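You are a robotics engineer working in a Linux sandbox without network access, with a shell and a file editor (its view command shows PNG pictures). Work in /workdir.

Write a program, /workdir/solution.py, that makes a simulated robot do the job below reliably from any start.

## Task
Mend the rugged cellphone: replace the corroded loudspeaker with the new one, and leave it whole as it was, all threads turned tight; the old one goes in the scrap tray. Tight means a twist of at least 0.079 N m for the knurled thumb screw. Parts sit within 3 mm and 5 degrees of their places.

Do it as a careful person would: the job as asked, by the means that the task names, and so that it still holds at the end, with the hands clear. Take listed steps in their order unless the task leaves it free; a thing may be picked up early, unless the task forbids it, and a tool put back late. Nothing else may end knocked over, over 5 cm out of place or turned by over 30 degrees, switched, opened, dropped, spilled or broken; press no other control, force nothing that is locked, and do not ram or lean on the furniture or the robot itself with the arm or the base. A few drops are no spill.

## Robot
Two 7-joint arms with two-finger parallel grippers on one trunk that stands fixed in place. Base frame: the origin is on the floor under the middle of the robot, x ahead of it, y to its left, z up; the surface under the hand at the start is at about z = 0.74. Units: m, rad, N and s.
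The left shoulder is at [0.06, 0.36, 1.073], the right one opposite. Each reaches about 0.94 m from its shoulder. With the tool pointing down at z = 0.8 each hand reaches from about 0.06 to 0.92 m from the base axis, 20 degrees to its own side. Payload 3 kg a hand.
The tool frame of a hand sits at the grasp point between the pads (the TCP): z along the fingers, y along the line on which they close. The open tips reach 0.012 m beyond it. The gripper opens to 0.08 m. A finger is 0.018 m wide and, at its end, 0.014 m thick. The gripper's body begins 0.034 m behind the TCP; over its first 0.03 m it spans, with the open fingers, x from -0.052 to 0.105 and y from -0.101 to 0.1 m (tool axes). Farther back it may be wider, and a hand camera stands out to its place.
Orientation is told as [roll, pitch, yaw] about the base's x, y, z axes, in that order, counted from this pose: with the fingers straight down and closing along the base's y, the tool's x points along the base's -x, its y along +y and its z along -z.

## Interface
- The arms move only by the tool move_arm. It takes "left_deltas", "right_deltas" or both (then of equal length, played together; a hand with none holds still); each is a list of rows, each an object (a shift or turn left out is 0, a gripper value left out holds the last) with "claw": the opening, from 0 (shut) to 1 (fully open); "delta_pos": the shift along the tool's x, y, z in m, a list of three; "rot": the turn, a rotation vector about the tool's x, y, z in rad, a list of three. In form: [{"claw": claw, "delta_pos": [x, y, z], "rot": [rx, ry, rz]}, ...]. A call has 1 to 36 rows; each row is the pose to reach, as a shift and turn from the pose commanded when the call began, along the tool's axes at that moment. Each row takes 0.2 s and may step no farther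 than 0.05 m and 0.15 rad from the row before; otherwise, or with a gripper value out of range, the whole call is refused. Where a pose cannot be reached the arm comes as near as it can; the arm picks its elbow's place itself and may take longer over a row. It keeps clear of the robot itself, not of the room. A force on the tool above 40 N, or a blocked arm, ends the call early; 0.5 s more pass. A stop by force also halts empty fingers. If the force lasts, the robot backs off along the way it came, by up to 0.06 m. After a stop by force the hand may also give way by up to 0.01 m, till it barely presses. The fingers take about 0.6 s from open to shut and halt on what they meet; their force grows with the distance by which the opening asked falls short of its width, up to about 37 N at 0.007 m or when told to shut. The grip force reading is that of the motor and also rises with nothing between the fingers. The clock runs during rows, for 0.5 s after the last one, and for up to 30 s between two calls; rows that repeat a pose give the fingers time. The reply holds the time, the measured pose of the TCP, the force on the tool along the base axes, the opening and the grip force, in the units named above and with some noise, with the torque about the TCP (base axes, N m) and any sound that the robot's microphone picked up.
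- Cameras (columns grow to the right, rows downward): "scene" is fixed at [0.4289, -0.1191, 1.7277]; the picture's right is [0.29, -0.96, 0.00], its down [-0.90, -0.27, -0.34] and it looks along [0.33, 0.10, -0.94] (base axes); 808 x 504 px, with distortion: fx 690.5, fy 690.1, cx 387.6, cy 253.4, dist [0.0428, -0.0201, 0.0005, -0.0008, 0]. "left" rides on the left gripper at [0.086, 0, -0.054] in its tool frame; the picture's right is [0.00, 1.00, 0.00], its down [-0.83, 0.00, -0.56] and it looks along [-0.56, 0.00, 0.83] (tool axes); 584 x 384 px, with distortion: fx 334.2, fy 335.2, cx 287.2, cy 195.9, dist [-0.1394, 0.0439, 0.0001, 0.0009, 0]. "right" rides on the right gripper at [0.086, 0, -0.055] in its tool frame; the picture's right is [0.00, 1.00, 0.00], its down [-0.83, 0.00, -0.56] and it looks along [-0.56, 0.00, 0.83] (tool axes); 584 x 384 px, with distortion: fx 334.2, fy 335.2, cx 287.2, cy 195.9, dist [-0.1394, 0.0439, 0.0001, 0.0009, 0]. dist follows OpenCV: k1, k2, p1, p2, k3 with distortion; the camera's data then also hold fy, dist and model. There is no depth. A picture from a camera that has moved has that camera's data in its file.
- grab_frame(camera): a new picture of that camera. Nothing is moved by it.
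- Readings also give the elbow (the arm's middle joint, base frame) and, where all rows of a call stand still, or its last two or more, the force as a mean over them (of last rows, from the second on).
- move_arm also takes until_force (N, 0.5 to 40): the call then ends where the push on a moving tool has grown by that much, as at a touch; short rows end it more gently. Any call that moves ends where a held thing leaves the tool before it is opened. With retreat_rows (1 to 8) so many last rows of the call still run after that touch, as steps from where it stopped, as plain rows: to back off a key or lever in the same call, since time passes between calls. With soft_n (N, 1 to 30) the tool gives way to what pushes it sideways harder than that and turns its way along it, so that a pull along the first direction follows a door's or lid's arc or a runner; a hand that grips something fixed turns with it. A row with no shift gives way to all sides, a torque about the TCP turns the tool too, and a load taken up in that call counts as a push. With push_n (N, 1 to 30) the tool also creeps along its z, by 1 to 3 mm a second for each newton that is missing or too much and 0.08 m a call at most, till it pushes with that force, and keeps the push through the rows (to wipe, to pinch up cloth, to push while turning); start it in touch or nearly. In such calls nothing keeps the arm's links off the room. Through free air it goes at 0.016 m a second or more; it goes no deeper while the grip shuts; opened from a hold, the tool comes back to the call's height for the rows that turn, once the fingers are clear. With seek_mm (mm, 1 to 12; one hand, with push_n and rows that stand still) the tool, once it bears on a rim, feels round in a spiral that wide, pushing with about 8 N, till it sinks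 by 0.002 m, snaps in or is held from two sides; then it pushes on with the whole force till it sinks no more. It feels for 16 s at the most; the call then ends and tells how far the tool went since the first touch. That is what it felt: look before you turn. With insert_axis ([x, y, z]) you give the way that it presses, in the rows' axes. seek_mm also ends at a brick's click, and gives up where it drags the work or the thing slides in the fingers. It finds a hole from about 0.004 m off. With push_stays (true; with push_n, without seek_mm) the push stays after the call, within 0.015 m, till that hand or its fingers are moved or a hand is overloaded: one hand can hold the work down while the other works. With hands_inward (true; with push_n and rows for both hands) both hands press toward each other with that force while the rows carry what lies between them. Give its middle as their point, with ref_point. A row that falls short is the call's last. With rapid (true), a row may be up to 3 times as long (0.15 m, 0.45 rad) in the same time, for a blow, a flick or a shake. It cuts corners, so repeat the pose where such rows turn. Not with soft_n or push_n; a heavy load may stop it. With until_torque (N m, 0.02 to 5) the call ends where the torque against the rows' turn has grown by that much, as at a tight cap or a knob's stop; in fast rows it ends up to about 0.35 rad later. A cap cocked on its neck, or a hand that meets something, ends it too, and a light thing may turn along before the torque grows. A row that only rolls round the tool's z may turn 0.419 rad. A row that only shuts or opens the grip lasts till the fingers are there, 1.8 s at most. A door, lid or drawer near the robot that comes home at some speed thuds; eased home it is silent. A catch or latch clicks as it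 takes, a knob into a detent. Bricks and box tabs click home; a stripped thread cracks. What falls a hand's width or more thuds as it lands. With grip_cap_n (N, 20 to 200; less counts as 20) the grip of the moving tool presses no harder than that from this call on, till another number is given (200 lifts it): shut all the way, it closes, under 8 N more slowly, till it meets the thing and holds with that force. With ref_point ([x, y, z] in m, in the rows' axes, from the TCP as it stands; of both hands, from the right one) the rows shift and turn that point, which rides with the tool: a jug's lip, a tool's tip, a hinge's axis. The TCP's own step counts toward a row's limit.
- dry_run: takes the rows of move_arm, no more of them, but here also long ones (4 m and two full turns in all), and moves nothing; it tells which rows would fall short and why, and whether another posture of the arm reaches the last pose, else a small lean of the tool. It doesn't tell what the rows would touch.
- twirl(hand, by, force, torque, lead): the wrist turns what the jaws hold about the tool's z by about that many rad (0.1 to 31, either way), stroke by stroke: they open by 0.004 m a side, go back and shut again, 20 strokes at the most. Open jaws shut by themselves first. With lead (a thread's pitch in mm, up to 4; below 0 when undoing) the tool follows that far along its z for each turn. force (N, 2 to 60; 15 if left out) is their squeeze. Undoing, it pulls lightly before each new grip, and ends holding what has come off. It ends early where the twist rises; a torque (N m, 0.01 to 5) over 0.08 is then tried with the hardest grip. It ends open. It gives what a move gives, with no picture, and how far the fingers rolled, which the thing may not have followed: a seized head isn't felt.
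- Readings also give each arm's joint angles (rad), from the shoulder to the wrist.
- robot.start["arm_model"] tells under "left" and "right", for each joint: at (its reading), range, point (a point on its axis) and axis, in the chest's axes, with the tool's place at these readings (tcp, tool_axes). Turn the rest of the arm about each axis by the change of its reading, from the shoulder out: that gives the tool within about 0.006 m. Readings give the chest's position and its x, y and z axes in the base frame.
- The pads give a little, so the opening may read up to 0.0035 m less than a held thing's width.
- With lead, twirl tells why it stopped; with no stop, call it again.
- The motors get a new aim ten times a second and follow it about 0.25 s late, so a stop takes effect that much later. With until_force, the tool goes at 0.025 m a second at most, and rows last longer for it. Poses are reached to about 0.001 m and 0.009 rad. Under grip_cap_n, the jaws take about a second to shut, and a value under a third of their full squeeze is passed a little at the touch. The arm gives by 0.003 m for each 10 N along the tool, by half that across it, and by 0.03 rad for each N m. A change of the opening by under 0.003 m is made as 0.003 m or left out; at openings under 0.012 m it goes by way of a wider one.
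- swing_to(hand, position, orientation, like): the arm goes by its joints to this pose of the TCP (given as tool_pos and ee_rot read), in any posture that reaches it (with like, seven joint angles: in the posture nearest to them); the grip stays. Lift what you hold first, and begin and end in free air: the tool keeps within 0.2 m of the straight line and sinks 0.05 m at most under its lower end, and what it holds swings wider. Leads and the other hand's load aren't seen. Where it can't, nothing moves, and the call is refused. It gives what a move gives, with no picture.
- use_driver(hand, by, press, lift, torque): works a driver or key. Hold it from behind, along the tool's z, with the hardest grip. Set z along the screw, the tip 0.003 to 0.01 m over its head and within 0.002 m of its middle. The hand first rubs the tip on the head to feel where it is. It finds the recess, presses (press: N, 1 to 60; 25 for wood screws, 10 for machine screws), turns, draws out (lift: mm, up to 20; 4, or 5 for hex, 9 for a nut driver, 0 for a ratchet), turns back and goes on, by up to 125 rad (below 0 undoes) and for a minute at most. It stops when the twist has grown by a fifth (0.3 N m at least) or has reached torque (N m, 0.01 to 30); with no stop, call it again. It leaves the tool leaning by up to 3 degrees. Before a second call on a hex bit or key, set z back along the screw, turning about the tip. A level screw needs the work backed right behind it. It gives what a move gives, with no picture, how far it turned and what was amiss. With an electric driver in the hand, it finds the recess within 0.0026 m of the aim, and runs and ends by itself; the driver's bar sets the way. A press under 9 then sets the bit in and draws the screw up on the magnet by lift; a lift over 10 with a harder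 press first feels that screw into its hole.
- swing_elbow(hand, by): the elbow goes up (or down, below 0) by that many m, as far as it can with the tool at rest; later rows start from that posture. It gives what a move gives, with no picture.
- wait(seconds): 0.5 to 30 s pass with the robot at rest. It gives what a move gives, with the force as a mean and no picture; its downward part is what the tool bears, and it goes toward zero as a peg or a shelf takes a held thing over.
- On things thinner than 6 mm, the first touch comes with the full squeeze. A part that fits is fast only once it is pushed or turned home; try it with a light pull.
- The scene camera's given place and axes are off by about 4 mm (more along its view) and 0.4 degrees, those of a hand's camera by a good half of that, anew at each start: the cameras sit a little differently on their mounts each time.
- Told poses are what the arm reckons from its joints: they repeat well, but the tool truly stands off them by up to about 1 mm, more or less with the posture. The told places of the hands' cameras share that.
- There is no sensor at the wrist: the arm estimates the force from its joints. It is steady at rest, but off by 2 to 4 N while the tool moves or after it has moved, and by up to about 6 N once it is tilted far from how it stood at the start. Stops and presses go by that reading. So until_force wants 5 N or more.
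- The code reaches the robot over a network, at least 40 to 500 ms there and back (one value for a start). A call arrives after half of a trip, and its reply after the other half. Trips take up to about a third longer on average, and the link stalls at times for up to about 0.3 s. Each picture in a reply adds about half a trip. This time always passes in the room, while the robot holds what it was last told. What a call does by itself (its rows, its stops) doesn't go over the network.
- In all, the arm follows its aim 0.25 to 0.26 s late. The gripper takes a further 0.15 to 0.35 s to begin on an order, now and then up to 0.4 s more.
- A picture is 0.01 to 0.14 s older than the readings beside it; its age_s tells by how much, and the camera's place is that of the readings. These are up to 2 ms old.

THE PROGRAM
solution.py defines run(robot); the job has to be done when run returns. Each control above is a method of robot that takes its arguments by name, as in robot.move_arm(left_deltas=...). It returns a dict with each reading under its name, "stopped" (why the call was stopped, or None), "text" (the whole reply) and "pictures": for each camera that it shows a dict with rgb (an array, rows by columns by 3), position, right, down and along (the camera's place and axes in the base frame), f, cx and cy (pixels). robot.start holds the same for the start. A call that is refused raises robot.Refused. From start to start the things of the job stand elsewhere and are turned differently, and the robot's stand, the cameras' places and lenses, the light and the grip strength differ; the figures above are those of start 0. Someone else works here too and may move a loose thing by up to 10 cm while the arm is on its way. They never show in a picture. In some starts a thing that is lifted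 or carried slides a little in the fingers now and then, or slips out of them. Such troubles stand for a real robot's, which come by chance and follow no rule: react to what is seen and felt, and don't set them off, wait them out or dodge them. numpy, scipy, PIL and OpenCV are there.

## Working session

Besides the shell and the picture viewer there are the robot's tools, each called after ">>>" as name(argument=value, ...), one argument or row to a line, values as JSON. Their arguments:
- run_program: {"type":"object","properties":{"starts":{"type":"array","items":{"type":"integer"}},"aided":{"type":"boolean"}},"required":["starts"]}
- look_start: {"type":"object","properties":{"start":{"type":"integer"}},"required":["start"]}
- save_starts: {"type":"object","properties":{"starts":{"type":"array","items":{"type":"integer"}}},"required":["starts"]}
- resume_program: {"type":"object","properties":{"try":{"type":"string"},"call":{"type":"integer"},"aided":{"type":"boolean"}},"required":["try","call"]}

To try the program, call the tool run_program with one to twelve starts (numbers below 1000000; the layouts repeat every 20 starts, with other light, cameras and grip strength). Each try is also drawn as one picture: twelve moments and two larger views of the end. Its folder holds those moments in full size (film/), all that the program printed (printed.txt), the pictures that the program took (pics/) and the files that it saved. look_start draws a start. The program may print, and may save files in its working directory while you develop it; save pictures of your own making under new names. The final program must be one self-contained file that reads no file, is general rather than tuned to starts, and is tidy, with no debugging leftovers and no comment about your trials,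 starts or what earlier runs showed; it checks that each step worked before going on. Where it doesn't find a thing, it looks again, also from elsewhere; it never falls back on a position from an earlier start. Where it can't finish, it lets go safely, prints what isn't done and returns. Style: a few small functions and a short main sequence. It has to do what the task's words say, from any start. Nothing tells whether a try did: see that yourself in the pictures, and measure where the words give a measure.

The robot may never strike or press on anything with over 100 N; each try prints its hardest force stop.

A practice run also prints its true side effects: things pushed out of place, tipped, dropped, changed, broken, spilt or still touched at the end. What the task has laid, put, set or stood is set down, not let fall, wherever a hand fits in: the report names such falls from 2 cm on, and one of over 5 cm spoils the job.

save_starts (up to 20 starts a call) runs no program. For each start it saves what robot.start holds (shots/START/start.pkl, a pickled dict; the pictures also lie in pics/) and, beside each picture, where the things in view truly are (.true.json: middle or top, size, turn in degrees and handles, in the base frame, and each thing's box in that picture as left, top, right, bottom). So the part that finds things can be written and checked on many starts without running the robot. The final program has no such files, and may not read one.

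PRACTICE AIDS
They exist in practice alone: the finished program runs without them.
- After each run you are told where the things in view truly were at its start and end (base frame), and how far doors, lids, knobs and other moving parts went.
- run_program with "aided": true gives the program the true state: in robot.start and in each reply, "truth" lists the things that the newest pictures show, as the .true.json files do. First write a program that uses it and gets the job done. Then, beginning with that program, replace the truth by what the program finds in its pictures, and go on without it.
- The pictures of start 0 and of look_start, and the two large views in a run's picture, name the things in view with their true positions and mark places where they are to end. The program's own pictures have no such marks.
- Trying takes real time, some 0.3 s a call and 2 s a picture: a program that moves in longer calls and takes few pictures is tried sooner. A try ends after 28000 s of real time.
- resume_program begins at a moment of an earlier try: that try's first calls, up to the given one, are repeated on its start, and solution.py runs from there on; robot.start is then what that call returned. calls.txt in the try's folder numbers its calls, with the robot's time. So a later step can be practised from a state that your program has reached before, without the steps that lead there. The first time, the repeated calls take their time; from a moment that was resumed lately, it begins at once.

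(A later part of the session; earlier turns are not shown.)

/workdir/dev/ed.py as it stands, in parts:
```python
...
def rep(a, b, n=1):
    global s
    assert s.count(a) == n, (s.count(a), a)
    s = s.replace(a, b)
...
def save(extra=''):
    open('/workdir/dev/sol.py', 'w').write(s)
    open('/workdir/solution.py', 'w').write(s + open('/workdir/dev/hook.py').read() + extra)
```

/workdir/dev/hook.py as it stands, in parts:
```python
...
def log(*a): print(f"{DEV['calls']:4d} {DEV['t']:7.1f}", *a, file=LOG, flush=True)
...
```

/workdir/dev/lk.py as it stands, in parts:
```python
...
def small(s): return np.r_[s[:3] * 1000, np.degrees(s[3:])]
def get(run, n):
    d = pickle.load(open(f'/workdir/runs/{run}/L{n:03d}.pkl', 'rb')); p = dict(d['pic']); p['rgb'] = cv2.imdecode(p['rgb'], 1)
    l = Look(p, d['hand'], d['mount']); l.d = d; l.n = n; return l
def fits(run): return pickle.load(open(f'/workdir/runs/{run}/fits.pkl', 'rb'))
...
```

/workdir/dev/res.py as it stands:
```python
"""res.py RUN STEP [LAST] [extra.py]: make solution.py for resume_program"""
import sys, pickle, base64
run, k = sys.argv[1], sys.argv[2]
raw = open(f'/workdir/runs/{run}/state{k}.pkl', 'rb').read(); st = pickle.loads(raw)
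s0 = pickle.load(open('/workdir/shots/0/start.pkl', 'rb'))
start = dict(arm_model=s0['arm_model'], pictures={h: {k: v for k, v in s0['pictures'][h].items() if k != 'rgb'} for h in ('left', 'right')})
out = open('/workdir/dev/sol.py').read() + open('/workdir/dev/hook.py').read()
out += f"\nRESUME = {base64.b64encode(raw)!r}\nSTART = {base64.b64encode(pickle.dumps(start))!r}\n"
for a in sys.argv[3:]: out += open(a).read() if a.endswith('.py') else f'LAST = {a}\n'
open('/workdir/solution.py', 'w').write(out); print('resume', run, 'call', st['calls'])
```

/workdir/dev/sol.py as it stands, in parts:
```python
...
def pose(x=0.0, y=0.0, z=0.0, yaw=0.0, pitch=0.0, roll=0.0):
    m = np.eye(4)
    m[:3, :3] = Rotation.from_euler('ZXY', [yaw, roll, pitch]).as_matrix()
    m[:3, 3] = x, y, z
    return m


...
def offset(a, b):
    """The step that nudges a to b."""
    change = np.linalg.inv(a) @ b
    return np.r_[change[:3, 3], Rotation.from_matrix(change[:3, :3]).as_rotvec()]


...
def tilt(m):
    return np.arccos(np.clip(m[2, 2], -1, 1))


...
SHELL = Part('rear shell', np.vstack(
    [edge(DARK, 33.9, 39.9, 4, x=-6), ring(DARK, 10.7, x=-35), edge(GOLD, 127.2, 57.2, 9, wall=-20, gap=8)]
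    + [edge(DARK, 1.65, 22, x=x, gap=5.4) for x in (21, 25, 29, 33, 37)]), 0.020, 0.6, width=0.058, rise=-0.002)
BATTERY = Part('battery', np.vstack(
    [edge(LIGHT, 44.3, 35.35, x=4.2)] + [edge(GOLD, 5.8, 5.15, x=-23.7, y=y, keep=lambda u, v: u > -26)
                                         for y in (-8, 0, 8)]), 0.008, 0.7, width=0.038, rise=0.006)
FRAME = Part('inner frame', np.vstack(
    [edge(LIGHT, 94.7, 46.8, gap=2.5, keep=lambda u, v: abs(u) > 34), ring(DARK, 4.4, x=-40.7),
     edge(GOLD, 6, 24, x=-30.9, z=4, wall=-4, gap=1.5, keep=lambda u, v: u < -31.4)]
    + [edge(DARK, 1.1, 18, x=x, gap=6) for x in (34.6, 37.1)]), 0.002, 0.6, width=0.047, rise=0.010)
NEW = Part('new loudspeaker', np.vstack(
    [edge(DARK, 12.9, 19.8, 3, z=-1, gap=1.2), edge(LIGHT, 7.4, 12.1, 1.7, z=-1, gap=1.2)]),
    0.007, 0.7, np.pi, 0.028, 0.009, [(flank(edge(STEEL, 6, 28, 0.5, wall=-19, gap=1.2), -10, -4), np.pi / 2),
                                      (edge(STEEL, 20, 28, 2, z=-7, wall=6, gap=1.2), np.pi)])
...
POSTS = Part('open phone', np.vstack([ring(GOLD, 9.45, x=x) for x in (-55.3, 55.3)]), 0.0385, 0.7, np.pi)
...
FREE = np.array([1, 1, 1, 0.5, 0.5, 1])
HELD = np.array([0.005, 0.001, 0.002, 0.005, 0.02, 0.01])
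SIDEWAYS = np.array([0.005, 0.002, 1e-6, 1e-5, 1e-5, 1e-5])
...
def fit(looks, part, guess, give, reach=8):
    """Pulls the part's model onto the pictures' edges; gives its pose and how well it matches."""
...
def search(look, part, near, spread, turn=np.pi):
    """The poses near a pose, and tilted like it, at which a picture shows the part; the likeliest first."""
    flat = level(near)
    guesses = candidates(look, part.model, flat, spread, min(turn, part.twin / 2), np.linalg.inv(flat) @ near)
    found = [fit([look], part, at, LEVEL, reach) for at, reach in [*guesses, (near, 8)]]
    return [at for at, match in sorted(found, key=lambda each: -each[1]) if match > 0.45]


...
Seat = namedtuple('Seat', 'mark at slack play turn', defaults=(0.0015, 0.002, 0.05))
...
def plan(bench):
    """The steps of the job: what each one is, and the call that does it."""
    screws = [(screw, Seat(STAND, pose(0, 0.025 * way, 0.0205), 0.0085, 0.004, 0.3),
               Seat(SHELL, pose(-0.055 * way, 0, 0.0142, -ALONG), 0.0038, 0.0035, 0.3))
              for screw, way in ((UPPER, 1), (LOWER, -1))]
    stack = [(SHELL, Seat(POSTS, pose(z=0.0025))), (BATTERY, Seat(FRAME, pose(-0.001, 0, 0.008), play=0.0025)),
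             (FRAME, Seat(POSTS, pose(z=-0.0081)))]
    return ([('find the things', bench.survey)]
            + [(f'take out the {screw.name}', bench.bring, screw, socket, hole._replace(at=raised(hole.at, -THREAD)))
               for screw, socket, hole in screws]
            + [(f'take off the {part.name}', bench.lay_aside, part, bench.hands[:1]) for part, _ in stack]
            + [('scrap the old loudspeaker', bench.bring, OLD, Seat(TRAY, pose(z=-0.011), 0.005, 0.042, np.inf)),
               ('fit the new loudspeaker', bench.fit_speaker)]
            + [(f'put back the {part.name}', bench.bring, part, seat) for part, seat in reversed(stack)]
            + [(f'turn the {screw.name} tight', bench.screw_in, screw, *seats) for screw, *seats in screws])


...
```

View /workdir/dev/a.png

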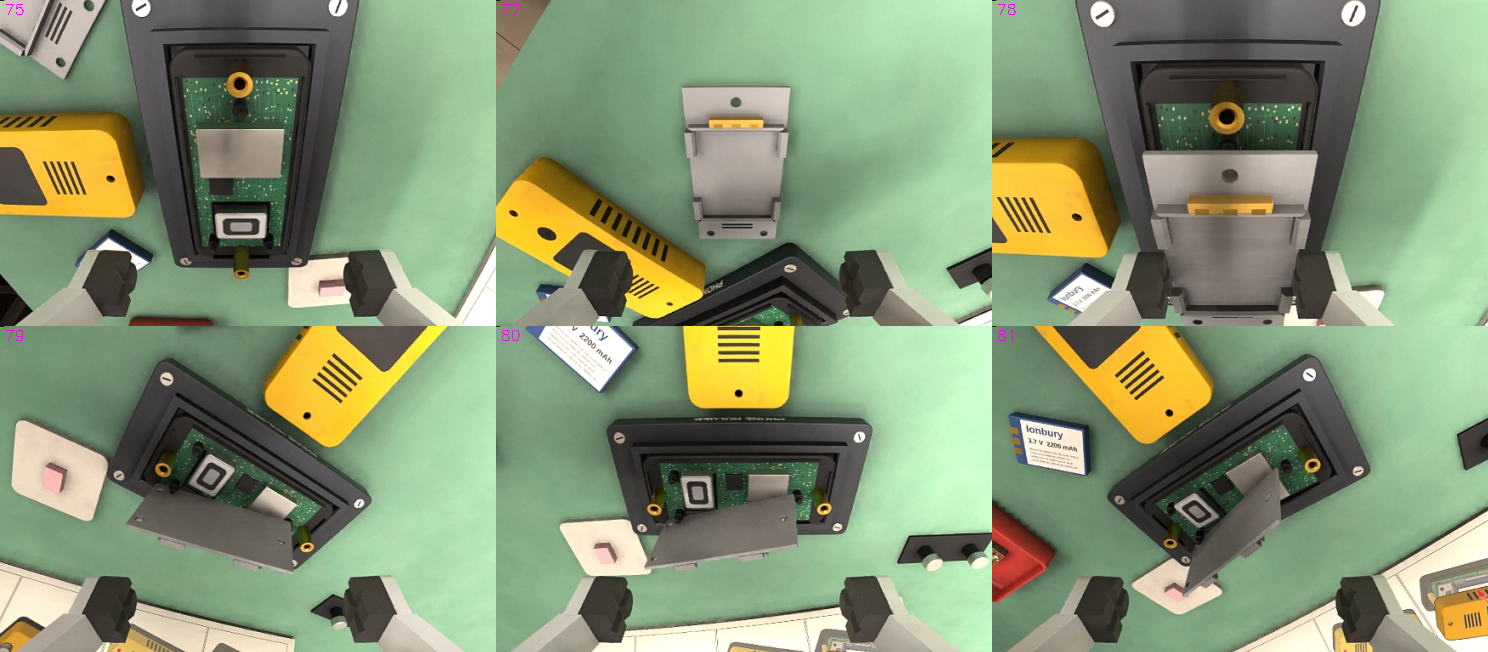

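```bash
cd /workdir/runs; for f in $(grep -l seek_mm */log.txt); do grep -B3 -A2 seek_mm $f | grep -E "put |seek_mm" | sed -E "s/J \[[^]]*\]//; s/ +/ /g" | cut -c1-230 | sed "s|^|${f%%/*} |"; done | tail -70
```

```text
045_start118  248 801.0 move_ l 3 {'push_n': 8, 'seek_mm': 3} [707.2 131.1 777.6 -90.2 0.3 0.8] F [ 0.9 -0.5 0.9] Tz -0.19 w 0.0267 g 40.8 STOP ['the left tool went since the first touch: [-0.0014, 0.0005, 0.0002]', 'stopped in row 3 (left han
045_start118  248 801.0 put done True dz 0.9 true [707, 133, 765, -90.0, 1]
045_start118  319 937.4 put battery grip [ 0.7 -0.0 -6.9 -0.2 -0.5 -0.1] goal [708.7 159.7 778.4 -90.0 -0.0 0.0]
045_start118  322 958.0 move_ l 3 {'push_n': 8, 'seek_mm': 3} [707.4 159.0 784.6 -89.4 0.3 0.4] F [0.8 0.6 1.7] Tz -0.08 w 0.037 g 41.0 STOP ['the left tool went since the first touch: [-0.0017, -0.0012, 0.0]', 'stopped in row 3 (left hand): i
045_start118  322 958.0 put done True dz -0.7 true [707, 159, 774, -89.0, 0]
048_start118  276 888.6 put inner frame grip [ -0.3 -0.0 -10.6 -0.3 -0.1 0.0] goal [708.2 158.9 770.4 -90.3 0.0 -0.0]
048_start118  279 899.7 move_ l 3 {'push_n': 8, 'seek_mm': 3} [707.9 158.5 780.1 -91.8 -0.3 0.5] F [ 0.3 -0.4 1.0] Tz 0.09 w 0.0458 g 41.2 STOP ['the left tool went since the first touch: [-0.0005, -0.0001, -0.0008]', 'stopped in row 3 (left h
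048_start118  279 899.7 put done True dz -0.9 true [708, 160, 771, -91.0, 0]
049_start127  396 1112.2 put inner frame grip [ -0.5 -0.2 -10.0 -0.2 -0.4 -0.0] goal [558.8 109.3 770.4 -89.8 0.0 -0.0]
049_start127  399 1120.8 move_ l 3 {'push_n': 8, 'seek_mm': 3} [558.3 108.5 780.3 -89.5 0.1 0.5] F [ 2.2 0.3 -0.4] Tz -0.13 w 0.0456 g 42.9 STOP ['the left tool went since the first touch: [-0.0007, 0.0005, 0.0]', 'stopped in row 3 (left hand)
049_start127  399 1120.8 put done True dz -0.1 true [558, 110, 771, -90.0, 0]
049_start128  563 1441.9 put battery grip [ 0.6 -0.1 -6.7 -0.2 0.2 0.2] goal [608.6 60.6 778.4 -89.9 0.0 0.0]
049_start128  566 1462.2 move_ l 3 {'push_n': 8, 'seek_mm': 3} [607.1 60.6 784.5 -90.2 -0.4 0.1] F [ 1.8 -2.3 5.8] Tz -0.12 w 0.0367 g 39.2 ['the left tool went since the first touch: [-0.0019, -0.0005, -0.0001]']
049_start128  566 1462.2 put done True dz -0.6 true [607, 59, 774, -90.0, 0]
049_start129  396 1073.5 put inner frame grip [ -0.7 0.3 -10.5 0.1 -0.2 -0.0] goal [608.6 59.5 770.4 -89.9 0.0 -0.0]
049_start129  399 1082.2 move_ l 3 {'push_n': 8, 'seek_mm': 3} [607.4 58.9 780.8 -90.0 0.0 0.8] F [-0.4 1.0 0.9] Tz -0.09 w 0.0459 g 37.7 STOP ['the left tool went since the first touch: [-0.0009, 0.0004, 0.0001]', 'stopped in row 3 (left hand
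049_start129  399 1082.2 put done True dz -0.1 true [607, 59, 772, -90.0, 1]
052_start132  259 855.2 put new loudspeaker grip [ 0.3 -0.1 -9.3 179.8 0.5 -0.1] goal [658.5 32.6 768.0 -90.0 -0.0 0.0]
052_start132  262 865.4 move_ r 3 {'push_n': 8, 'seek_mm': 3} [657.6 32.1 777.5 90.0 0.0 -0.7] F [ 1.1 1.7 -1.0] Tz -0.02 w 0.0265 g 38.9 STOP ['the right tool went since the first touch: [-0.0013, -0.0004, 0.0001]', 'stopped in row 3 (right h
052_start132  262 865.4 put done True dz 0.2 true None
052_start134  241 724.3 put new loudspeaker grip [ 0.1 0.2 -8.7 -179.9 0.2 0.0] goal [608.3 32.6 768.0 -90.1 0.0 0.0]
052_start134  244 733.2 move_ r 3 {'push_n': 8, 'seek_mm': 3} [607.6 32.7 776.8 89.6 -0.4 -0.3] F [ 1.8 -0.3 -0.3] Tz -0.07 w 0.0268 g 33.4 STOP ['the right tool went since the first touch: [-0.0012, -0.0002, 0.0001]', 'stopped in row 3 (right
052_start134  244 733.2 put done True dz 0.1 true None
052_start135  236 820.9 put new loudspeaker grip [-0.5 -0.0 -9.0 0.0 -0.1 0.0] goal [657.9 183.0 768.0 -90.3 -0.0 -0.0]
052_start135  239 831.8 move_ l 3 {'push_n': 8, 'seek_mm': 3} [657.2 182.2 777.3 -89.9 0.0 0.4] F [1.8 0.6 1.3] Tz 0.04 w 0.0266 g 41.8 STOP ['the left tool went since the first touch: [-0.0013, 0.0001, -0.0017]', 'stopped in row 3 (left hand)
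052_start135  239 831.8 put done True dz 0.3 true None
052_start138  283 896.8 put new loudspeaker grip [ 0.3 -0.1 -8.3 0.1 -0.3 -0.0] goal [708.0 132.7 768.0 -89.8 -0.0 0.0]
052_start138  286 908.5 move_ l 3 {'push_n': 8, 'seek_mm': 3} [707.1 132.9 776.8 -89.8 0.5 0.8] F [1.6 0.7 0.0] Tz 0.1 w 0.0269 g 37.8 STOP ['the left tool went since the first touch: [-0.0016, 0.0002, -0.0017]', 'stopped in row 3 (left hand):
052_start138  286 908.5 put done True dz 0.5 true None
052_start139  263 866.8 put inner frame grip [ -0.7 -0.1 -10.7 -0.1 -0.2 0.0] goal [608.4 59.8 770.4 -89.9 -0.0 0.0]
052_start139  266 877.1 move_ l 3 {'push_n': 8, 'seek_mm': 3} [607.3 59.1 781.0 -89.9 0.1 0.3] F [ 3.0 -0.8 -1.4] Tz 0.05 w 0.0458 g 42.1 STOP ['the left tool went since the first touch: [-0.0017, 0.0004, -0.0042]', 'stopped in row 3 (left han
052_start139  266 877.1 put done True dz -0.1 true None
056_start145  264 854.7 put inner frame grip [ -0.7 0.0 -10.5 -0.0 -0.1 0.0] goal [658.5 60.2 770.4 -90.1 0.0 0.0]
056_start145  267 864.5 move_ l 3 {'push_n': 8, 'seek_mm': 3} [657.5 59.9 780.4 -90.0 0.4 0.2] F [ 1.1 -0.2 -0.1] Tz -0.1 w 0.0458 g 30.9 STOP ['the left tool went since the first touch: [-0.0016, 0.001, -0.0043]', 'stopped in row 3 (left hand
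056_start145  267 864.5 put done True dz -0.5 true None
056_start149  316 879.1 put rear shell grip [ 0.2 0.0 -5.1 0.1 0.1 0.0] goal [608.2 59.3 781.0 -89.9 -0.0 -0.0]
056_start149  319 900.9 move_ l 3 {'push_n': 8, 'seek_mm': 3} [607.8 59.3 785.9 -88.8 -0.8 -0.1] F [3.3 3.1 8.2] Tz -0.81 w 0.0568 g 38.4 ['the left tool went since the first touch: [-0.0005, -0.0002, -0.0003]']
056_start149  319 900.9 put done True dz -0.2 true None
056_start150  242 815.0 put new loudspeaker grip [ 0.2 0.1 -9.2 -180.0 0.0 0.0] goal [608.1 81.9 768.0 -90.0 -0.0 0.0]
056_start150  245 825.8 move_ r 3 {'push_n': 8, 'seek_mm': 3} [608.3 83.4 777.0 90.0 -0.1 -0.1] F [-0.6 -3.8 2.3] Tz 0.13 w 0.0267 g 45.0 STOP ['the right tool went since the first touch: [0.0002, 0.001, 0.0]', 'stopped in row 3 (right hand): 
056_start150  245 825.8 put done True dz -0.2 true None
056_start151  257 811.5 put new loudspeaker grip [ 0.2 -0.0 -8.4 0.0 -0.1 0.0] goal [758.4 32.6 768.0 -89.6 -0.0 0.0]
056_start151  260 822.0 move_ l 3 {'push_n': 8, 'seek_mm': 3} [757.7 33.0 776.7 -89.8 -0.1 0.0] F [1.3 0.9 2.7] Tz 0.06 w 0.0269 g 37.0 STOP ['the left tool went since the first touch: [-0.0012, 0.0004, -0.0018]', 'stopped in row 3 (left hand)
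056_start151  260 822.0 put done True dz 0.3 true None
056_start153  245 729.2 put new loudspeaker grip [ -0.1 0.0 -8.6 179.9 0.2 -0.0] goal [607.8 82.3 768.0 -90.0 -0.0 0.0]
056_start153  248 738.0 move_ r 3 {'push_n': 8, 'seek_mm': 3} [607.4 82.7 777.1 89.9 -0.3 -0.6] F [ 1.0 -0.4 2.8] Tz 0.03 w 0.0269 g 38.7 STOP ['the right tool went since the first touch: [-0.0012, -0.0004, 0.0002]', 'stopped in row 3 (right h
056_start153  248 738.0 put done True dz 0.5 true None
056_start155  263 816.1 put inner frame grip [ -0.2 -0.0 -10.4 -0.4 -0.1 0.0] goal [658.1 208.5 770.4 -90.2 0.0 0.0]
056_start155  266 834.2 move_ l 3 {'push_n': 8, 'seek_mm': 3} [657.9 208.5 780.1 -88.2 0.1 0.5] F [ 2.9 1.0 -2.5] Tz 0.0 w 0.0457 g 44.3 STOP ['the left tool went since the first touch: [-0.0008, 0.0001, -0.0006]', 'stopped in row 3 (left hand
056_start155  266 834.2 put done True dz -0.7 true None
063_start156  265 775.4 put inner frame grip [-0.3 0.1 -9.6 0.2 -1.5 0.0] goal [658.3 59.6 770.4 -89.9 0.0 0.0]
063_start156  268 790.5 move_ l 3 {'push_n': 8, 'seek_mm': 3} [658.5 57.3 781.9 -90.9 1.7 0.2] F [ 1.2 1.4 -0.1] Tz 0.16 w 0.0259 g 0.2 STOP ['the left tool went since the first touch: [0.0001, -0.0013, 0.0014]', 'stops so far: 1, the hardest 
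063_start157  265 812.5 put inner frame grip [ -0.7 -0.0 -10.5 0.1 -0.3 0.0] goal [608.1 110.2 770.4 -89.7 0.0 0.0]
063_start157  268 822.0 move_ l 3 {'push_n': 8, 'seek_mm': 3} [607.2 109.0 780.7 -90.1 0.4 0.1] F [ 0.1 -2.2 0.5] Tz 0.02 w 0.0458 g 40.8 STOP ['the left tool went since the first touch: [-0.0014, -0.0002, -0.0044]', 'stopped in row 3 (left ha
063_start157  268 822.0 put done True dz -0.2 true None
063_start158  254 875.4 put new loudspeaker grip [-1.0 -0.1 -8.1 -0.2 -0.0 0.1] goal [707.9 134.1 768.0 -89.6 -0.0 -0.0]
063_start158  257 897.9 move_ l 3 {'push_n': 8, 'seek_mm': 3} [708.5 133.3 775.8 -89.9 -0.5 0.0] F [ 0.9 -0.6 -0.4] Tz -0.2 w 0.0269 g 37.3 STOP ['the left tool went since the first touch: [-0.0002, 0.0009, -0.002]', 'stopped in row 3 (left ha
063_start158  257 897.9 put done True dz -0.3 true None
063_start161  237 791.4 put new loudspeaker grip [ -0.4 0.2 -7.9 -180.0 -0.0 0.0] goal [657.7 83.2 768.0 -89.9 -0.0 0.0]
063_start161  240 802.3 move_ r 3 {'push_n': 8, 'seek_mm': 3} [658.0 83.7 776.3 90.1 -0.4 0.0] F [0.7 1.0 0.3] Tz -0.05 w 0.0268 g 33.8 STOP ['the right tool went since the first touch: [-0.0004, -0.0008, -0.0018]', 'stopped in row 3 (right ha
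063_start161  240 802.3 put done True dz 0.4 true None
063_start161  265 846.4 put inner frame grip [ -0.4 -0.1 -10.5 -0.3 -0.3 -0.0] goal [658.2 109.3 770.4 -90.0 0.0 0.0]
063_start161  268 856.0 move_ l 3 {'push_n': 8, 'seek_mm': 3} [657.0 109.6 781.0 -89.8 0.1 0.7] F [ 2.4 -1.4 1.9] Tz -0.07 w 0.0458 g 34.2 STOP ['the left tool went since the first touch: [-0.0014, 0.001, 0.0001]', 'stopped in row 3 (left hand
063_start161  268 856.0 put done True dz 0.1 true None
063_start164  264 790.6 put inner frame grip [ -0.3 -0.1 -10.8 -0.1 0.0 0.0] goal [607.7 109.4 770.4 -90.1 0.0 0.0]
063_start164  267 799.4 move_ l 3 {'push_n': 8, 'seek_mm': 3} [607.1 109.3 781.0 -90.2 -0.1 0.2] F [ 1.4 -0.1 0.0] Tz 0.11 w 0.0456 g 41.8 STOP ['the left tool went since the first touch: [-0.0017, 0.0006, -0.0042]', 'stopped in row 3 (left ha
063_start164  267 799.4 put done True dz -0.2 true None
063_start165  246 770.2 put new loudspeaker grip [-0.7 -0.1 -8.5 -0.0 -0.5 0.0] goal [657.7 33.4 768.0 -90.1 -0.0 -0.0]
063_start165  249 780.3 move_ l 3 {'push_n': 8, 'seek_mm': 3} [657.6 32.2 776.8 -90.0 0.4 0.5] F [-0.1 -0.1 1.4] Tz -0.04 w 0.0269 g 34.0 STOP ['the left tool went since the first touch: [-0.0016, -0.0003, -0.0019]', 'stopped in row 3 (left ha
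063_start165  249 780.3 put done True dz 0.3 true None
```

```bash
cd /workdir/dev; cat > pd.py <<'E'
import glob,re,sys,collections
import numpy as np
np.set_printoptions(suppress=True, linewidth=200, precision=1)
D=collections.defaultdict(list)
for f in sorted(glob.glob('/workdir/runs/0[3-9]*/log.txt')):
    cur=None
    for l in open(f):
        m=re.search(r'put (.*) grip \[(.*?)\] goal \[(.*?)\]',l)
        if m: cur=(m[1],np.array(m[2].split(),float),np.array(m[3].split(),float)); continue
        m=re.search(r'put done (\w+) dz (\S+)',l)
        if m and cur:
            D[cur[0],round(cur[2][2]/4)*4].append((f.split('/')[3],cur[1],m[1]=='True',float(m[2]))); cur=None
for k,v in sorted(D.items()):
    g=np.array([e[1] for e in v]); dz=np.array([e[3] for e in v])
    print(k,len(v),'fails',sum(not e[2] for e in v),'dz pct',np.percentile(dz,[0,5,50,95,100]),'pitch pct',np.percentile(g[:,4],[0,5,50,95,100]),'z',np.percentile(g[:,2],[0,5,50,95,100]), 'corr',round(np.corrcoef(np.abs(g[:,4]),dz)[0,1],2))
E
python3 pd.py
```

```text
('battery', 748) 81 fails 0 dz pct [-1.3 -1.  -0.5  0.   0.2] pitch pct [-0.9 -0.7 -0.4 -0.1  1.1] z [-11.1  -7.4  -6.6  -6.1  -5.4] corr 0.13
('battery', 780) 91 fails 20 dz pct [-3.2 -3.  -0.6 -0.2  0. ] pitch pct [-0.5 -0.4  0.   0.5  1.9] z [-11.7  -8.9  -6.7  -5.8  -5.1] corr 0.05
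('corroded loudspeaker', 748) 1 fails 1 dz pct [19.4 19.4 19.4 19.4 19.4] pitch pct [-0.1 -0.1 -0.1 -0.1 -0.1] z [-8.5 -8.5 -8.5 -8.5 -8.5] corr nan
('corroded loudspeaker', 752) 76 fails 2 dz pct [-2.1 -0.6  0.   0.8 17.9] pitch pct [-1.8 -0.3 -0.   0.4  1.4] z [-12.7 -10.1  -9.1  -8.5  -8.4] corr -0.02
('inner frame', 744) 81 fails 0 dz pct [-0.4 -0.2  0.3  1.2  2. ] pitch pct [-1.7 -0.6 -0.2  0.2  6.9] z [-11.4 -10.7 -10.2  -9.3  -8.9] corr 0.49
('inner frame', 772) 70 fails 0 dz pct [-0.9 -0.7 -0.1  0.4  0.5] pitch pct [-1.3 -0.8 -0.2  0.2  0.7] z [-11.2 -11.  -10.4  -9.7  -9.5] corr 0.45
('new loudspeaker', 748) 8 fails 0 dz pct [0.2 0.3 0.7 1.1 1.1] pitch pct [-4.3 -4.2  0.1  0.5  0.5] z [-9.8 -9.8 -8.8 -8.3 -8.2] corr 0.79
('new loudspeaker', 768) 77 fails 2 dz pct [-0.7 -0.2  0.5  1.2  1.8] pitch pct [-0.7 -0.5  0.   0.5  0.7] z [-10.4  -9.5  -8.7  -8.   -7.9] corr 0.26
('rear shell', 760) 80 fails 1 dz pct [-0.3 -0.1  0.2  0.6  6.9] pitch pct [-0.6 -0.5 -0.2  0.1  0.2] z [-8.8 -2.7  2.   2.4  2.9] corr -0.15
('rear shell', 780) 74 fails 0 dz pct [-0.5 -0.1  0.2  0.6  0.7] pitch pct [-0.6 -0.5 -0.2  0.   0.2] z [-5.4 -0.   2.   2.6  2.9] corr -0.03
numpy/lib/_function_base_impl.py:3057: RuntimeWarning: Degrees of freedom <= 0 for slice
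  c = cov(x, y, rowvar, dtype=dtype)
numpy/lib/_function_base_impl.py:2914: RuntimeWarning: divide by zero encountered in divide
  c *= np.true_divide(1, fact)
numpy/lib/_function_base_impl.py:2914: RuntimeWarning: invalid value encountered in multiply
  c *= np.true_divide(1, fact)
```

```bash
cd /workdir/dev; cat > pe.py <<'E'
import glob,re,sys,collections
import numpy as np
np.set_printoptions(suppress=True, linewidth=200, precision=1)
for f in sorted(glob.glob('/workdir/runs/0[2-9]*/log.txt')):
    for l in open(f):
        m=re.search(r'fit HELD (.*) \[(\d+)\] \[(.*?)\] (\S+) step \[(.*?)\] true \[(.*?)\]',l)
        if m and 'screw' not in m[1]:
            at=np.array(m[3].split(),float); st=np.array(m[5].split(),float); tr=np.array(m[6].split(','),float)
            if (abs(st[4])>0.9 or tr[4]>1) and float(m[4])>0.7: print(f.split('/')[3],m[1],m[2],'pitch',at[4],'roll',at[5],'match',m[4],'step',st,'true tilt',tr[4])
E
python3 pe.py | cut -c1-170 | tail -50; cd ../runs; for r in 056_start155:266 052_start139:266 056_start149:319; do awk -v n=${r#*:} '$1>=n-2 && $1<=n' ${r%:*}/log.txt | sed -E "s/J \[[^]]*\]//; s/ +/ /g" | cut -c1-130; done
```

```text
022_start46 inner frame 55 pitch -1.4 roll 0.3 match 0.93 step [ 0.2  0.2  0.7 -0.  -1.4  0.2] true tilt 0.0
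022_start47 inner frame 46 pitch -1.5 roll 0.1 match 0.9 step [ 0.1 -0.1  0.5 -0.  -1.3 -0.2] true tilt 0.0
022_start47 inner frame 67 pitch -1.3 roll 0.0 match 0.88 step [-0.1  0.2  0.7  0.1 -1.3  0.2] true tilt 0.0
022_start48 inner frame 46 pitch -1.3 roll -0.0 match 0.92 step [ 0.   0.1  0.5  0.1 -1.2  0.4] true tilt 0.0
022_start48 inner frame 67 pitch -0.8 roll 0.3 match 0.81 step [-0.1  0.1  0.8  0.1 -1.1  0.5] true tilt 0.0
026_start48 inner frame 46 pitch -1.0 roll -0.3 match 0.88 step [ 0.2  0.1  0.6  0.  -1.   0.5] true tilt 0.0
026_start49 inner frame 46 pitch -1.3 roll 0.1 match 0.8 step [-0.1  0.1  0.8 -0.  -1.3  0.2] true tilt 0.0
026_start68 inner frame 67 pitch -1.4 roll 0.0 match 0.88 step [-0.1  0.3  0.7  0.  -1.4  0.1] true tilt 0.0
027_start55 rear shell 13 pitch 3.1 roll 0.3 match 0.86 step [ 0.  -0.2  0.3 -0.  -0.3  0.2] true tilt 3.0
035_start91 new loudspeaker 63 pitch 0.4 roll 0.2 match 0.79 step [ 0.   0.1  0.2 -0.2  0.1 -0.3] true tilt 4.0
039_start96 inner frame 66 pitch -1.7 roll 0.3 match 0.89 step [-0.1 -0.2  1.1  0.1 -1.9 -0.2] true tilt 1.0
039_start99 inner frame 136 pitch -1.1 roll 0.1 match 0.87 step [-0.   0.1  0.8  0.1 -1.1  0.4] true tilt 0.0
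043_start100 inner frame 87 pitch -1.1 roll -0.0 match 0.76 step [ 0.1  0.2  0.  -0.  -1.2  0.2] true tilt 0.0
043_start100 battery 94 pitch 1.6 roll 0.4 match 1.0 step [ 0.5 -0.  -1.6  0.   1.5  0.1] true tilt 2.0
045_start114 inner frame 79 pitch 0.9 roll -0.1 match 0.82 step [-0.5 -0.2 -0.6  0.   0.8 -0.1] true tilt 2.0
 264 817.3 move_ l 1 [658.8 208.1 792.8 -90.0 0.0 -0.2] F [-1.4 0.6 -0.4] Tz 0.09 w 0.0457 g 44.1 
 265 819.4 move_ l 9 {'until_force': 6} [658.6 208.4 785.2 -90.0 0.0 -0.1] F [0.6 0.7 0.2] Tz 0.1 w 0.0457 g 44.2 STOP 
 266 834.2 move_ l 3 {'push_n': 8, 'seek_mm': 3} [657.9 208.5 780.1 -88.2 0.1 0.5] F [ 2.9 1.0 -2.5] Tz 0.0 w 0.0457 g 44.3 STOP [
 266 834.2 put done True dz -0.7 true None
 264 868.5 move_ l 1 [608.8 59.0 792.8 -89.9 0.0 -0.1] F [ 2.2 -0.8 -1.9] Tz 0.26 w 0.0458 g 41.5 
 265 870.6 move_ l 9 {'until_force': 6} [609.1 58.6 785.3 -89.9 0.0 -0.1] F [ 2.0 -1.2 -1.2] Tz 0.2 w 0.0458 g 42.0 STOP 
 266 877.1 move_ l 3 {'push_n': 8, 'seek_mm': 3} [607.3 59.1 781.0 -89.9 0.1 0.3] F [ 3.0 -0.8 -1.4] Tz 0.05 w 0.0458 g 42.1 STOP 
 266 877.1 put done True dz -0.1 true None
 317 880.2 move_ l 1 [608.1 58.8 810.4 -89.9 -0.3 -0.1] F [ 0.2 -1.3 0.1] Tz 0.03 w 0.0568 g 38.5 
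 318 883.5 move_ l 15 {'until_force': 6} [608.2 59.4 788.8 -89.9 -0.3 -0.1] F [-0.1 -0.1 -0.2] Tz 0.17 w 0.0568 g 39.1 STOP 
 319 900.9 move_ l 3 {'push_n': 8, 'seek_mm': 3} [607.8 59.3 785.9 -88.8 -0.8 -0.1] F [3.3 3.1 8.2] Tz -0.81 w 0.0568 g 38.4 ['the
 319 900.9 put done True dz -0.2 true None
```

```bash
cd /workdir/dev; export OMP_NUM_THREADS=1 OPENBLAS_NUM_THREADS=1; cat > pf.py <<'E'
from lk import *
import glob, os, collections
P={p.name:p for p in (FRAME,BATTERY,SHELL,NEW)}
D=collections.defaultdict(list)
for f in sorted(glob.glob('/workdir/runs/0[3-9]*/fits.pkl'))+sorted(glob.glob('/workdir/runs/02[26]*/fits.pkl')):
    run=f.split('/')[3]; seen=set()
    for e in fits(run):
        if e['kind']=='HELD' and e['part'] in P and e['looks'][0] not in seen and e['match']>0.7 and tilt(e['guess'])<0.02:
            seen.add(e['looks'][0])
            try: l=get(run,e['looks'][0])
            except Exception: continue
            for g in (0.02,0.008,0.004,0.002):
                give=HELD.copy(); give[4]=g
                at,m=fit([l],P[e['part']],e['guess'],give,12)
                D[e['part'],g].append(np.r_[small(offset(e['guess'],at)),m])
for k,v in sorted(D.items()):
    v=np.array(v); print(k,len(v),'pitch',np.percentile(v[:,4],[0,5,50,95,100]),'z',np.percentile(v[:,2],[0,5,50,95,100]),'x',np.percentile(v[:,0],[5,50,95]),'match',np.percentile(v[:,6],[0,5,50]))
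E
time python3 pf.py
```

```text
('battery', 0.002) 213 pitch [-0.10 -0.09 -0.05  0.06  0.11] z [-5.50 -1.16 -0.56  0.03  0.67] x [-0.04  0.46  0.93] match [0.81 0.96 1.00]
('battery', 0.004) 213 pitch [-0.35 -0.30 -0.13  0.17  0.42] z [-5.56 -1.14 -0.57  0.02  0.64] x [-0.01  0.50  0.97] match [0.81 0.99 1.00]
('battery', 0.008) 213 pitch [-0.62 -0.49 -0.21  0.25  1.55] z [-5.50 -1.13 -0.59  0.01  0.59] x [-0.02  0.54  1.00] match [0.96 1.00 1.00]
('battery', 0.02) 213 pitch [-0.73 -0.57 -0.24  0.28  1.83] z [-5.40 -1.15 -0.61  0.01  0.56] x [-0.01  0.57  1.05] match [0.97 1.00 1.00]
('inner frame', 0.002) 186 pitch [-0.09 -0.07 -0.05 -0.00  0.10] z [-0.51 -0.25  0.17  0.68  1.55] x [-0.80 -0.21  0.32] match [0.64 0.75 0.87]
('inner frame', 0.004) 186 pitch [-0.30 -0.27 -0.13 -0.01  0.20] z [-0.61 -0.31  0.08  0.48  1.21] x [-0.59 -0.08  0.35] match [0.65 0.75 0.90]
('inner frame', 0.008) 186 pitch [-1.21 -0.46 -0.20 -0.01  0.64] z [-0.66 -0.43  0.03  0.47  0.80] x [-0.49 -0.02  0.46] match [0.65 0.76 0.90]
('inner frame', 0.02) 186 pitch [-1.86 -1.21 -0.23 -0.01  0.82] z [-0.67 -0.43  0.05  0.65  1.08] x [-0.47  0.00  0.48] match [0.74 0.77 0.90]
('new loudspeaker', 0.002) 105 pitch [-0.02 -0.02 -0.00  0.01  0.02] z [-0.66 -0.20  0.47  0.89  1.06] x [-0.60 -0.03  0.62] match [0.78 1.00 1.00]
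('new loudspeaker', 0.004) 105 pitch [-0.09 -0.07 -0.01  0.06  0.07] z [-0.65 -0.21  0.46  0.89  1.05] x [-0.59 -0.00  0.61] match [0.79 1.00 1.00]
('new loudspeaker', 0.008) 105 pitch [-0.28 -0.23 -0.02  0.19  0.23] z [-0.67 -0.22  0.47  0.87  0.99] x [-0.54 -0.01  0.58] match [0.79 1.00 1.00]
('new loudspeaker', 0.02) 105 pitch [-0.71 -0.55 -0.04  0.49  0.67] z [-0.68 -0.24  0.46  0.80  0.96] x [-0.53  0.00  0.55] match [0.79 1.00 1.00]
('rear shell', 0.002) 193 pitch [-0.16 -0.11 -0.06  0.01  0.05] z [-3.94 -0.19  0.18  0.55  1.76] x [-0.58 -0.14  0.34] match [0.77 0.80 0.87]
('rear shell', 0.004) 193 pitch [-0.36 -0.26 -0.12  0.02  0.09] z [-3.94 -0.21  0.16  0.55  1.70] x [-0.51 -0.11  0.38] match [0.79 0.82 0.89]
('rear shell', 0.008) 193 pitch [-0.49 -0.38 -0.17  0.02  0.09] z [-3.93 -0.24  0.15  0.55  1.69] x [-0.47 -0.09  0.42] match [0.81 0.84 0.91]
('rear shell', 0.02) 193 pitch [-0.53 -0.42 -0.20  0.01  0.10] z [-4.00 -0.24  0.14  0.54  1.68] x [-0.45 -0.07  0.43] match [0.81 0.85 0.91]
real	0m34.175s
user	0m29.786s
sys	0m0.581s
```

```bash
cd /workdir/dev; cp sol.py sol_v8.py; cat ed.py; python3 - <<'E'
from ed import *
rep("HELD = np.array([0.005, 0.001, 0.002, 0.005, 0.02, 0.01])","HELD = np.array([0.005, 0.001, 0.002, 0.005, 0.005, 0.01])")
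rep("(FRAME, Seat(POSTS, pose(z=-0.0081)))]","(FRAME, Seat(POSTS, pose(z=-0.0081), slack=0.0027))]")
save()
E
diff sol_v8.py sol.py; python3 res.py 063_start156 8 10
```

```text
s = open('/workdir/dev/sol.py').read()
def rep(a, b, n=1):
    global s
    assert s.count(a) == n, (s.count(a), a)
    s = s.replace(a, b)
def between(a, b, new):
    global s
    i = s.index(a); j = s.index(b, i) if b else len(s)
    s = s[:i] + new + s[j:]
def save(extra=''):
    open('/workdir/dev/sol.py', 'w').write(s)
    open('/workdir/solution.py', 'w').write(s + open('/workdir/dev/hook.py').read() + extra)
205c205
< HELD = np.array([0.005, 0.001, 0.002, 0.005, 0.02, 0.01])
---
> HELD = np.array([0.005, 0.001, 0.002, 0.005, 0.005, 0.01])
923c923
<              (FRAME, Seat(POSTS, pose(z=-0.0081)))]
---
>              (FRAME, Seat(POSTS, pose(z=-0.0081), slack=0.0027))]
resume 063_start156 call 246
```

>>> resume_program(
  try="063_start156",
  call=246,
)

```text
start 156: the program ran to its end; ended at 876 s after 80 calls; force stops 0; side effects: none; picture: runs/064_start156/film.png
truly, at the start (base frame, m): new loudspeaker middle [0.732, -0.062, 0.755], turned -85.0 degrees; yellow rear shell middle [0.658, 0.06, 0.771], turned -90.0 degrees; knurled thumb screw middle [0.658, 0.115, 0.782], turned -90.0 degrees; knurled thumb screw middle [0.658, 0.005, 0.782], turned -90.0 degrees; scrap tray top [0.588, -0.18, 0.744], turned -90.0 degrees; scrap tray middle [0.588, -0.18, 0.751], turned -90.0 degrees; screw stand middle [0.738, 0.26, 0.746], turned -90.0 degrees; rugged cellphone middle [0.658, 0.06, 0.766], turned -90.0 degrees; spare part rest middle [0.732, -0.062, 0.746], turned -85.0 degrees
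truly, at the end (base frame, m): yellow rear shell middle [0.658, 0.059, 0.771], turned -90.0 degrees; knurled thumb screw middle [0.737, 0.285, 0.753], turned -82.0 degrees; knurled thumb screw middle [0.738, 0.237, 0.753], turned -96.0 degrees; corroded loudspeaker middle [0.59, -0.181, 0.747], turned 0.0 degrees; scrap tray top [0.588, -0.18, 0.744], turned -90.0 degrees; scrap tray middle [0.588, -0.18, 0.751], turned -90.0 degrees; screw stand middle [0.737, 0.261, 0.746], turned -90.0 degrees
calls 326 looks 21 t 876.3
```

```bash
cd /workdir/dev; grep -E "put |HELD|seek|LOOSE" ../runs/064_start156/log.txt | sed -E "s/J \[[^]]*\]//; s/ +/ /g" | cut -c1-150; cp sol.py ../solution.py; python3 -m pyflakes ../solution.py 2>&1 | head; awk 'length>120' ../solution.py | wc -l
```

```text
 246 0.0 === step 8 put back the inner frame
 252 749.6 fit LOOSE open phone [1, 2] [658.2 59.6 778.7 -90.0 0.2 -0.1] 1.0 step [-0.1 -0.2 0.3 -0.1 0.2 -0.0] true None
 256 753.8 fit LOOSE inner frame [3, 4] [549.9 156.1 741.7 -41.3 -0.1 -0.1] 1.0 step [-0.1 0.0 -0.2 -0.1 -0.1 0.0] true None
 265 774.4 fit HELD inner frame [5] [658.4 59.3 785.5 -89.8 -0.5 -0.1] 0.93 step [-0.0 0.1 0.1 0.0 -0.3 0.1] true None
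 265 774.4 put inner frame grip [ -0.7 0.1 -10.2 0.1 -0.3 0.0] goal [658.3 59.4 770.4 -90.0 0.0 -0.0]
 268 782.9 move_ l 3 {'push_n': 8, 'seek_mm': 3} [657.2 59.1 780.5 -90.0 -0.6 0.3] F [ 1.9 0.3 -2.2] Tz 0.12 w 0.0458 g 32.4 STOP ['the left tool went
 268 782.9 put done True dz -0.1 true None
 274 788.7 fit LOOSE inner frame [6, 7] [657.2 59.7 770.4 -90.0 0.0 0.1] 0.94 step [-0.0 0.0 -0.0 0.1 0.0 0.0] true None
 274 788.7 === step 9 put back the battery
 278 791.7 fit LOOSE inner frame [8, 9] [657.3 59.7 770.3 -89.9 0.1 -0.2] 0.88 step [ 0.2 0.1 0.1 -0.2 0.1 0.1] true None
 282 798.3 fit LOOSE battery [10, 11] [558.7 -31.9 747.1 42.6 -0.4 0.0] 1.0 step [ 0.3 -0.1 -0.1 0.0 -0.4 0.2] true None
 292 822.4 fit HELD battery [12] [657.6 60.6 794.8 -90.0 0.1 -0.1] 1.0 step [ 0.4 0.0 -0.9 0.0 -0.1 -0.0] true None
 292 822.4 fit HELD battery [12] [657.6 60.5 794.8 -90.0 0.1 -0.1] 1.0 step [ 0.4 0.0 3.1 0.0 -0.1 -0.0] true None
 292 822.4 put battery grip [-0.2 0.0 -7.0 -0.0 0.1 0.0] goal [657.3 60.8 778.4 -89.9 0.0 -0.0]
 294 825.9 put done True dz -0.6 true None
 300 831.4 fit LOOSE battery [13, 14] [657.6 60.7 777.5 -90.0 -0.3 0.1] 1.0 step [ 0.5 0.3 -0.7 0.1 -0.3 -0.1] true None
 300 831.4 === step 10 put back the rear shell
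 304 834.5 fit LOOSE open phone [15, 16] [657.7 59.3 778.1 -89.9 -0.2 0.1] 0.94 step [ 0.4 0.1 -0.1 0.1 -0.2 -0.1] true None
 308 839.9 fit LOOSE rear shell [17, 18] [534.6 59.9 760.1 -0.1 0.0 -0.0] 0.97 step [ 0.1 0.1 -0.1 -0.0 0.0 -0.1] true None
 316 861.0 fit HELD rear shell [19] [657.9 59.7 815.9 -90.1 -0.1 0.2] 0.86 step [-0.1 0.0 0.0 0.1 -0.2 -0.1] true None
 316 861.0 fit HELD rear shell [19] [657.9 59.7 815.9 -90.1 -0.1 0.2] 0.86 step [-0.1 0.0 4.0 0.1 -0.2 -0.1] true None
 316 861.0 put rear shell grip [-0.1 0.0 1.9 -0.1 -0.0 0.1] goal [657.7 59.6 781.0 -89.9 -0.0 0.0]
 318 866.1 put done True dz 0.2 true None
 324 871.9 fit LOOSE rear shell [20, 21] [657.7 59.7 781.0 -90.0 0.1 -0.2] 0.96 step [-0.1 0.1 0.1 -0.2 0.1 0.0] true None
python3.13: No module named pyflakes
0
```

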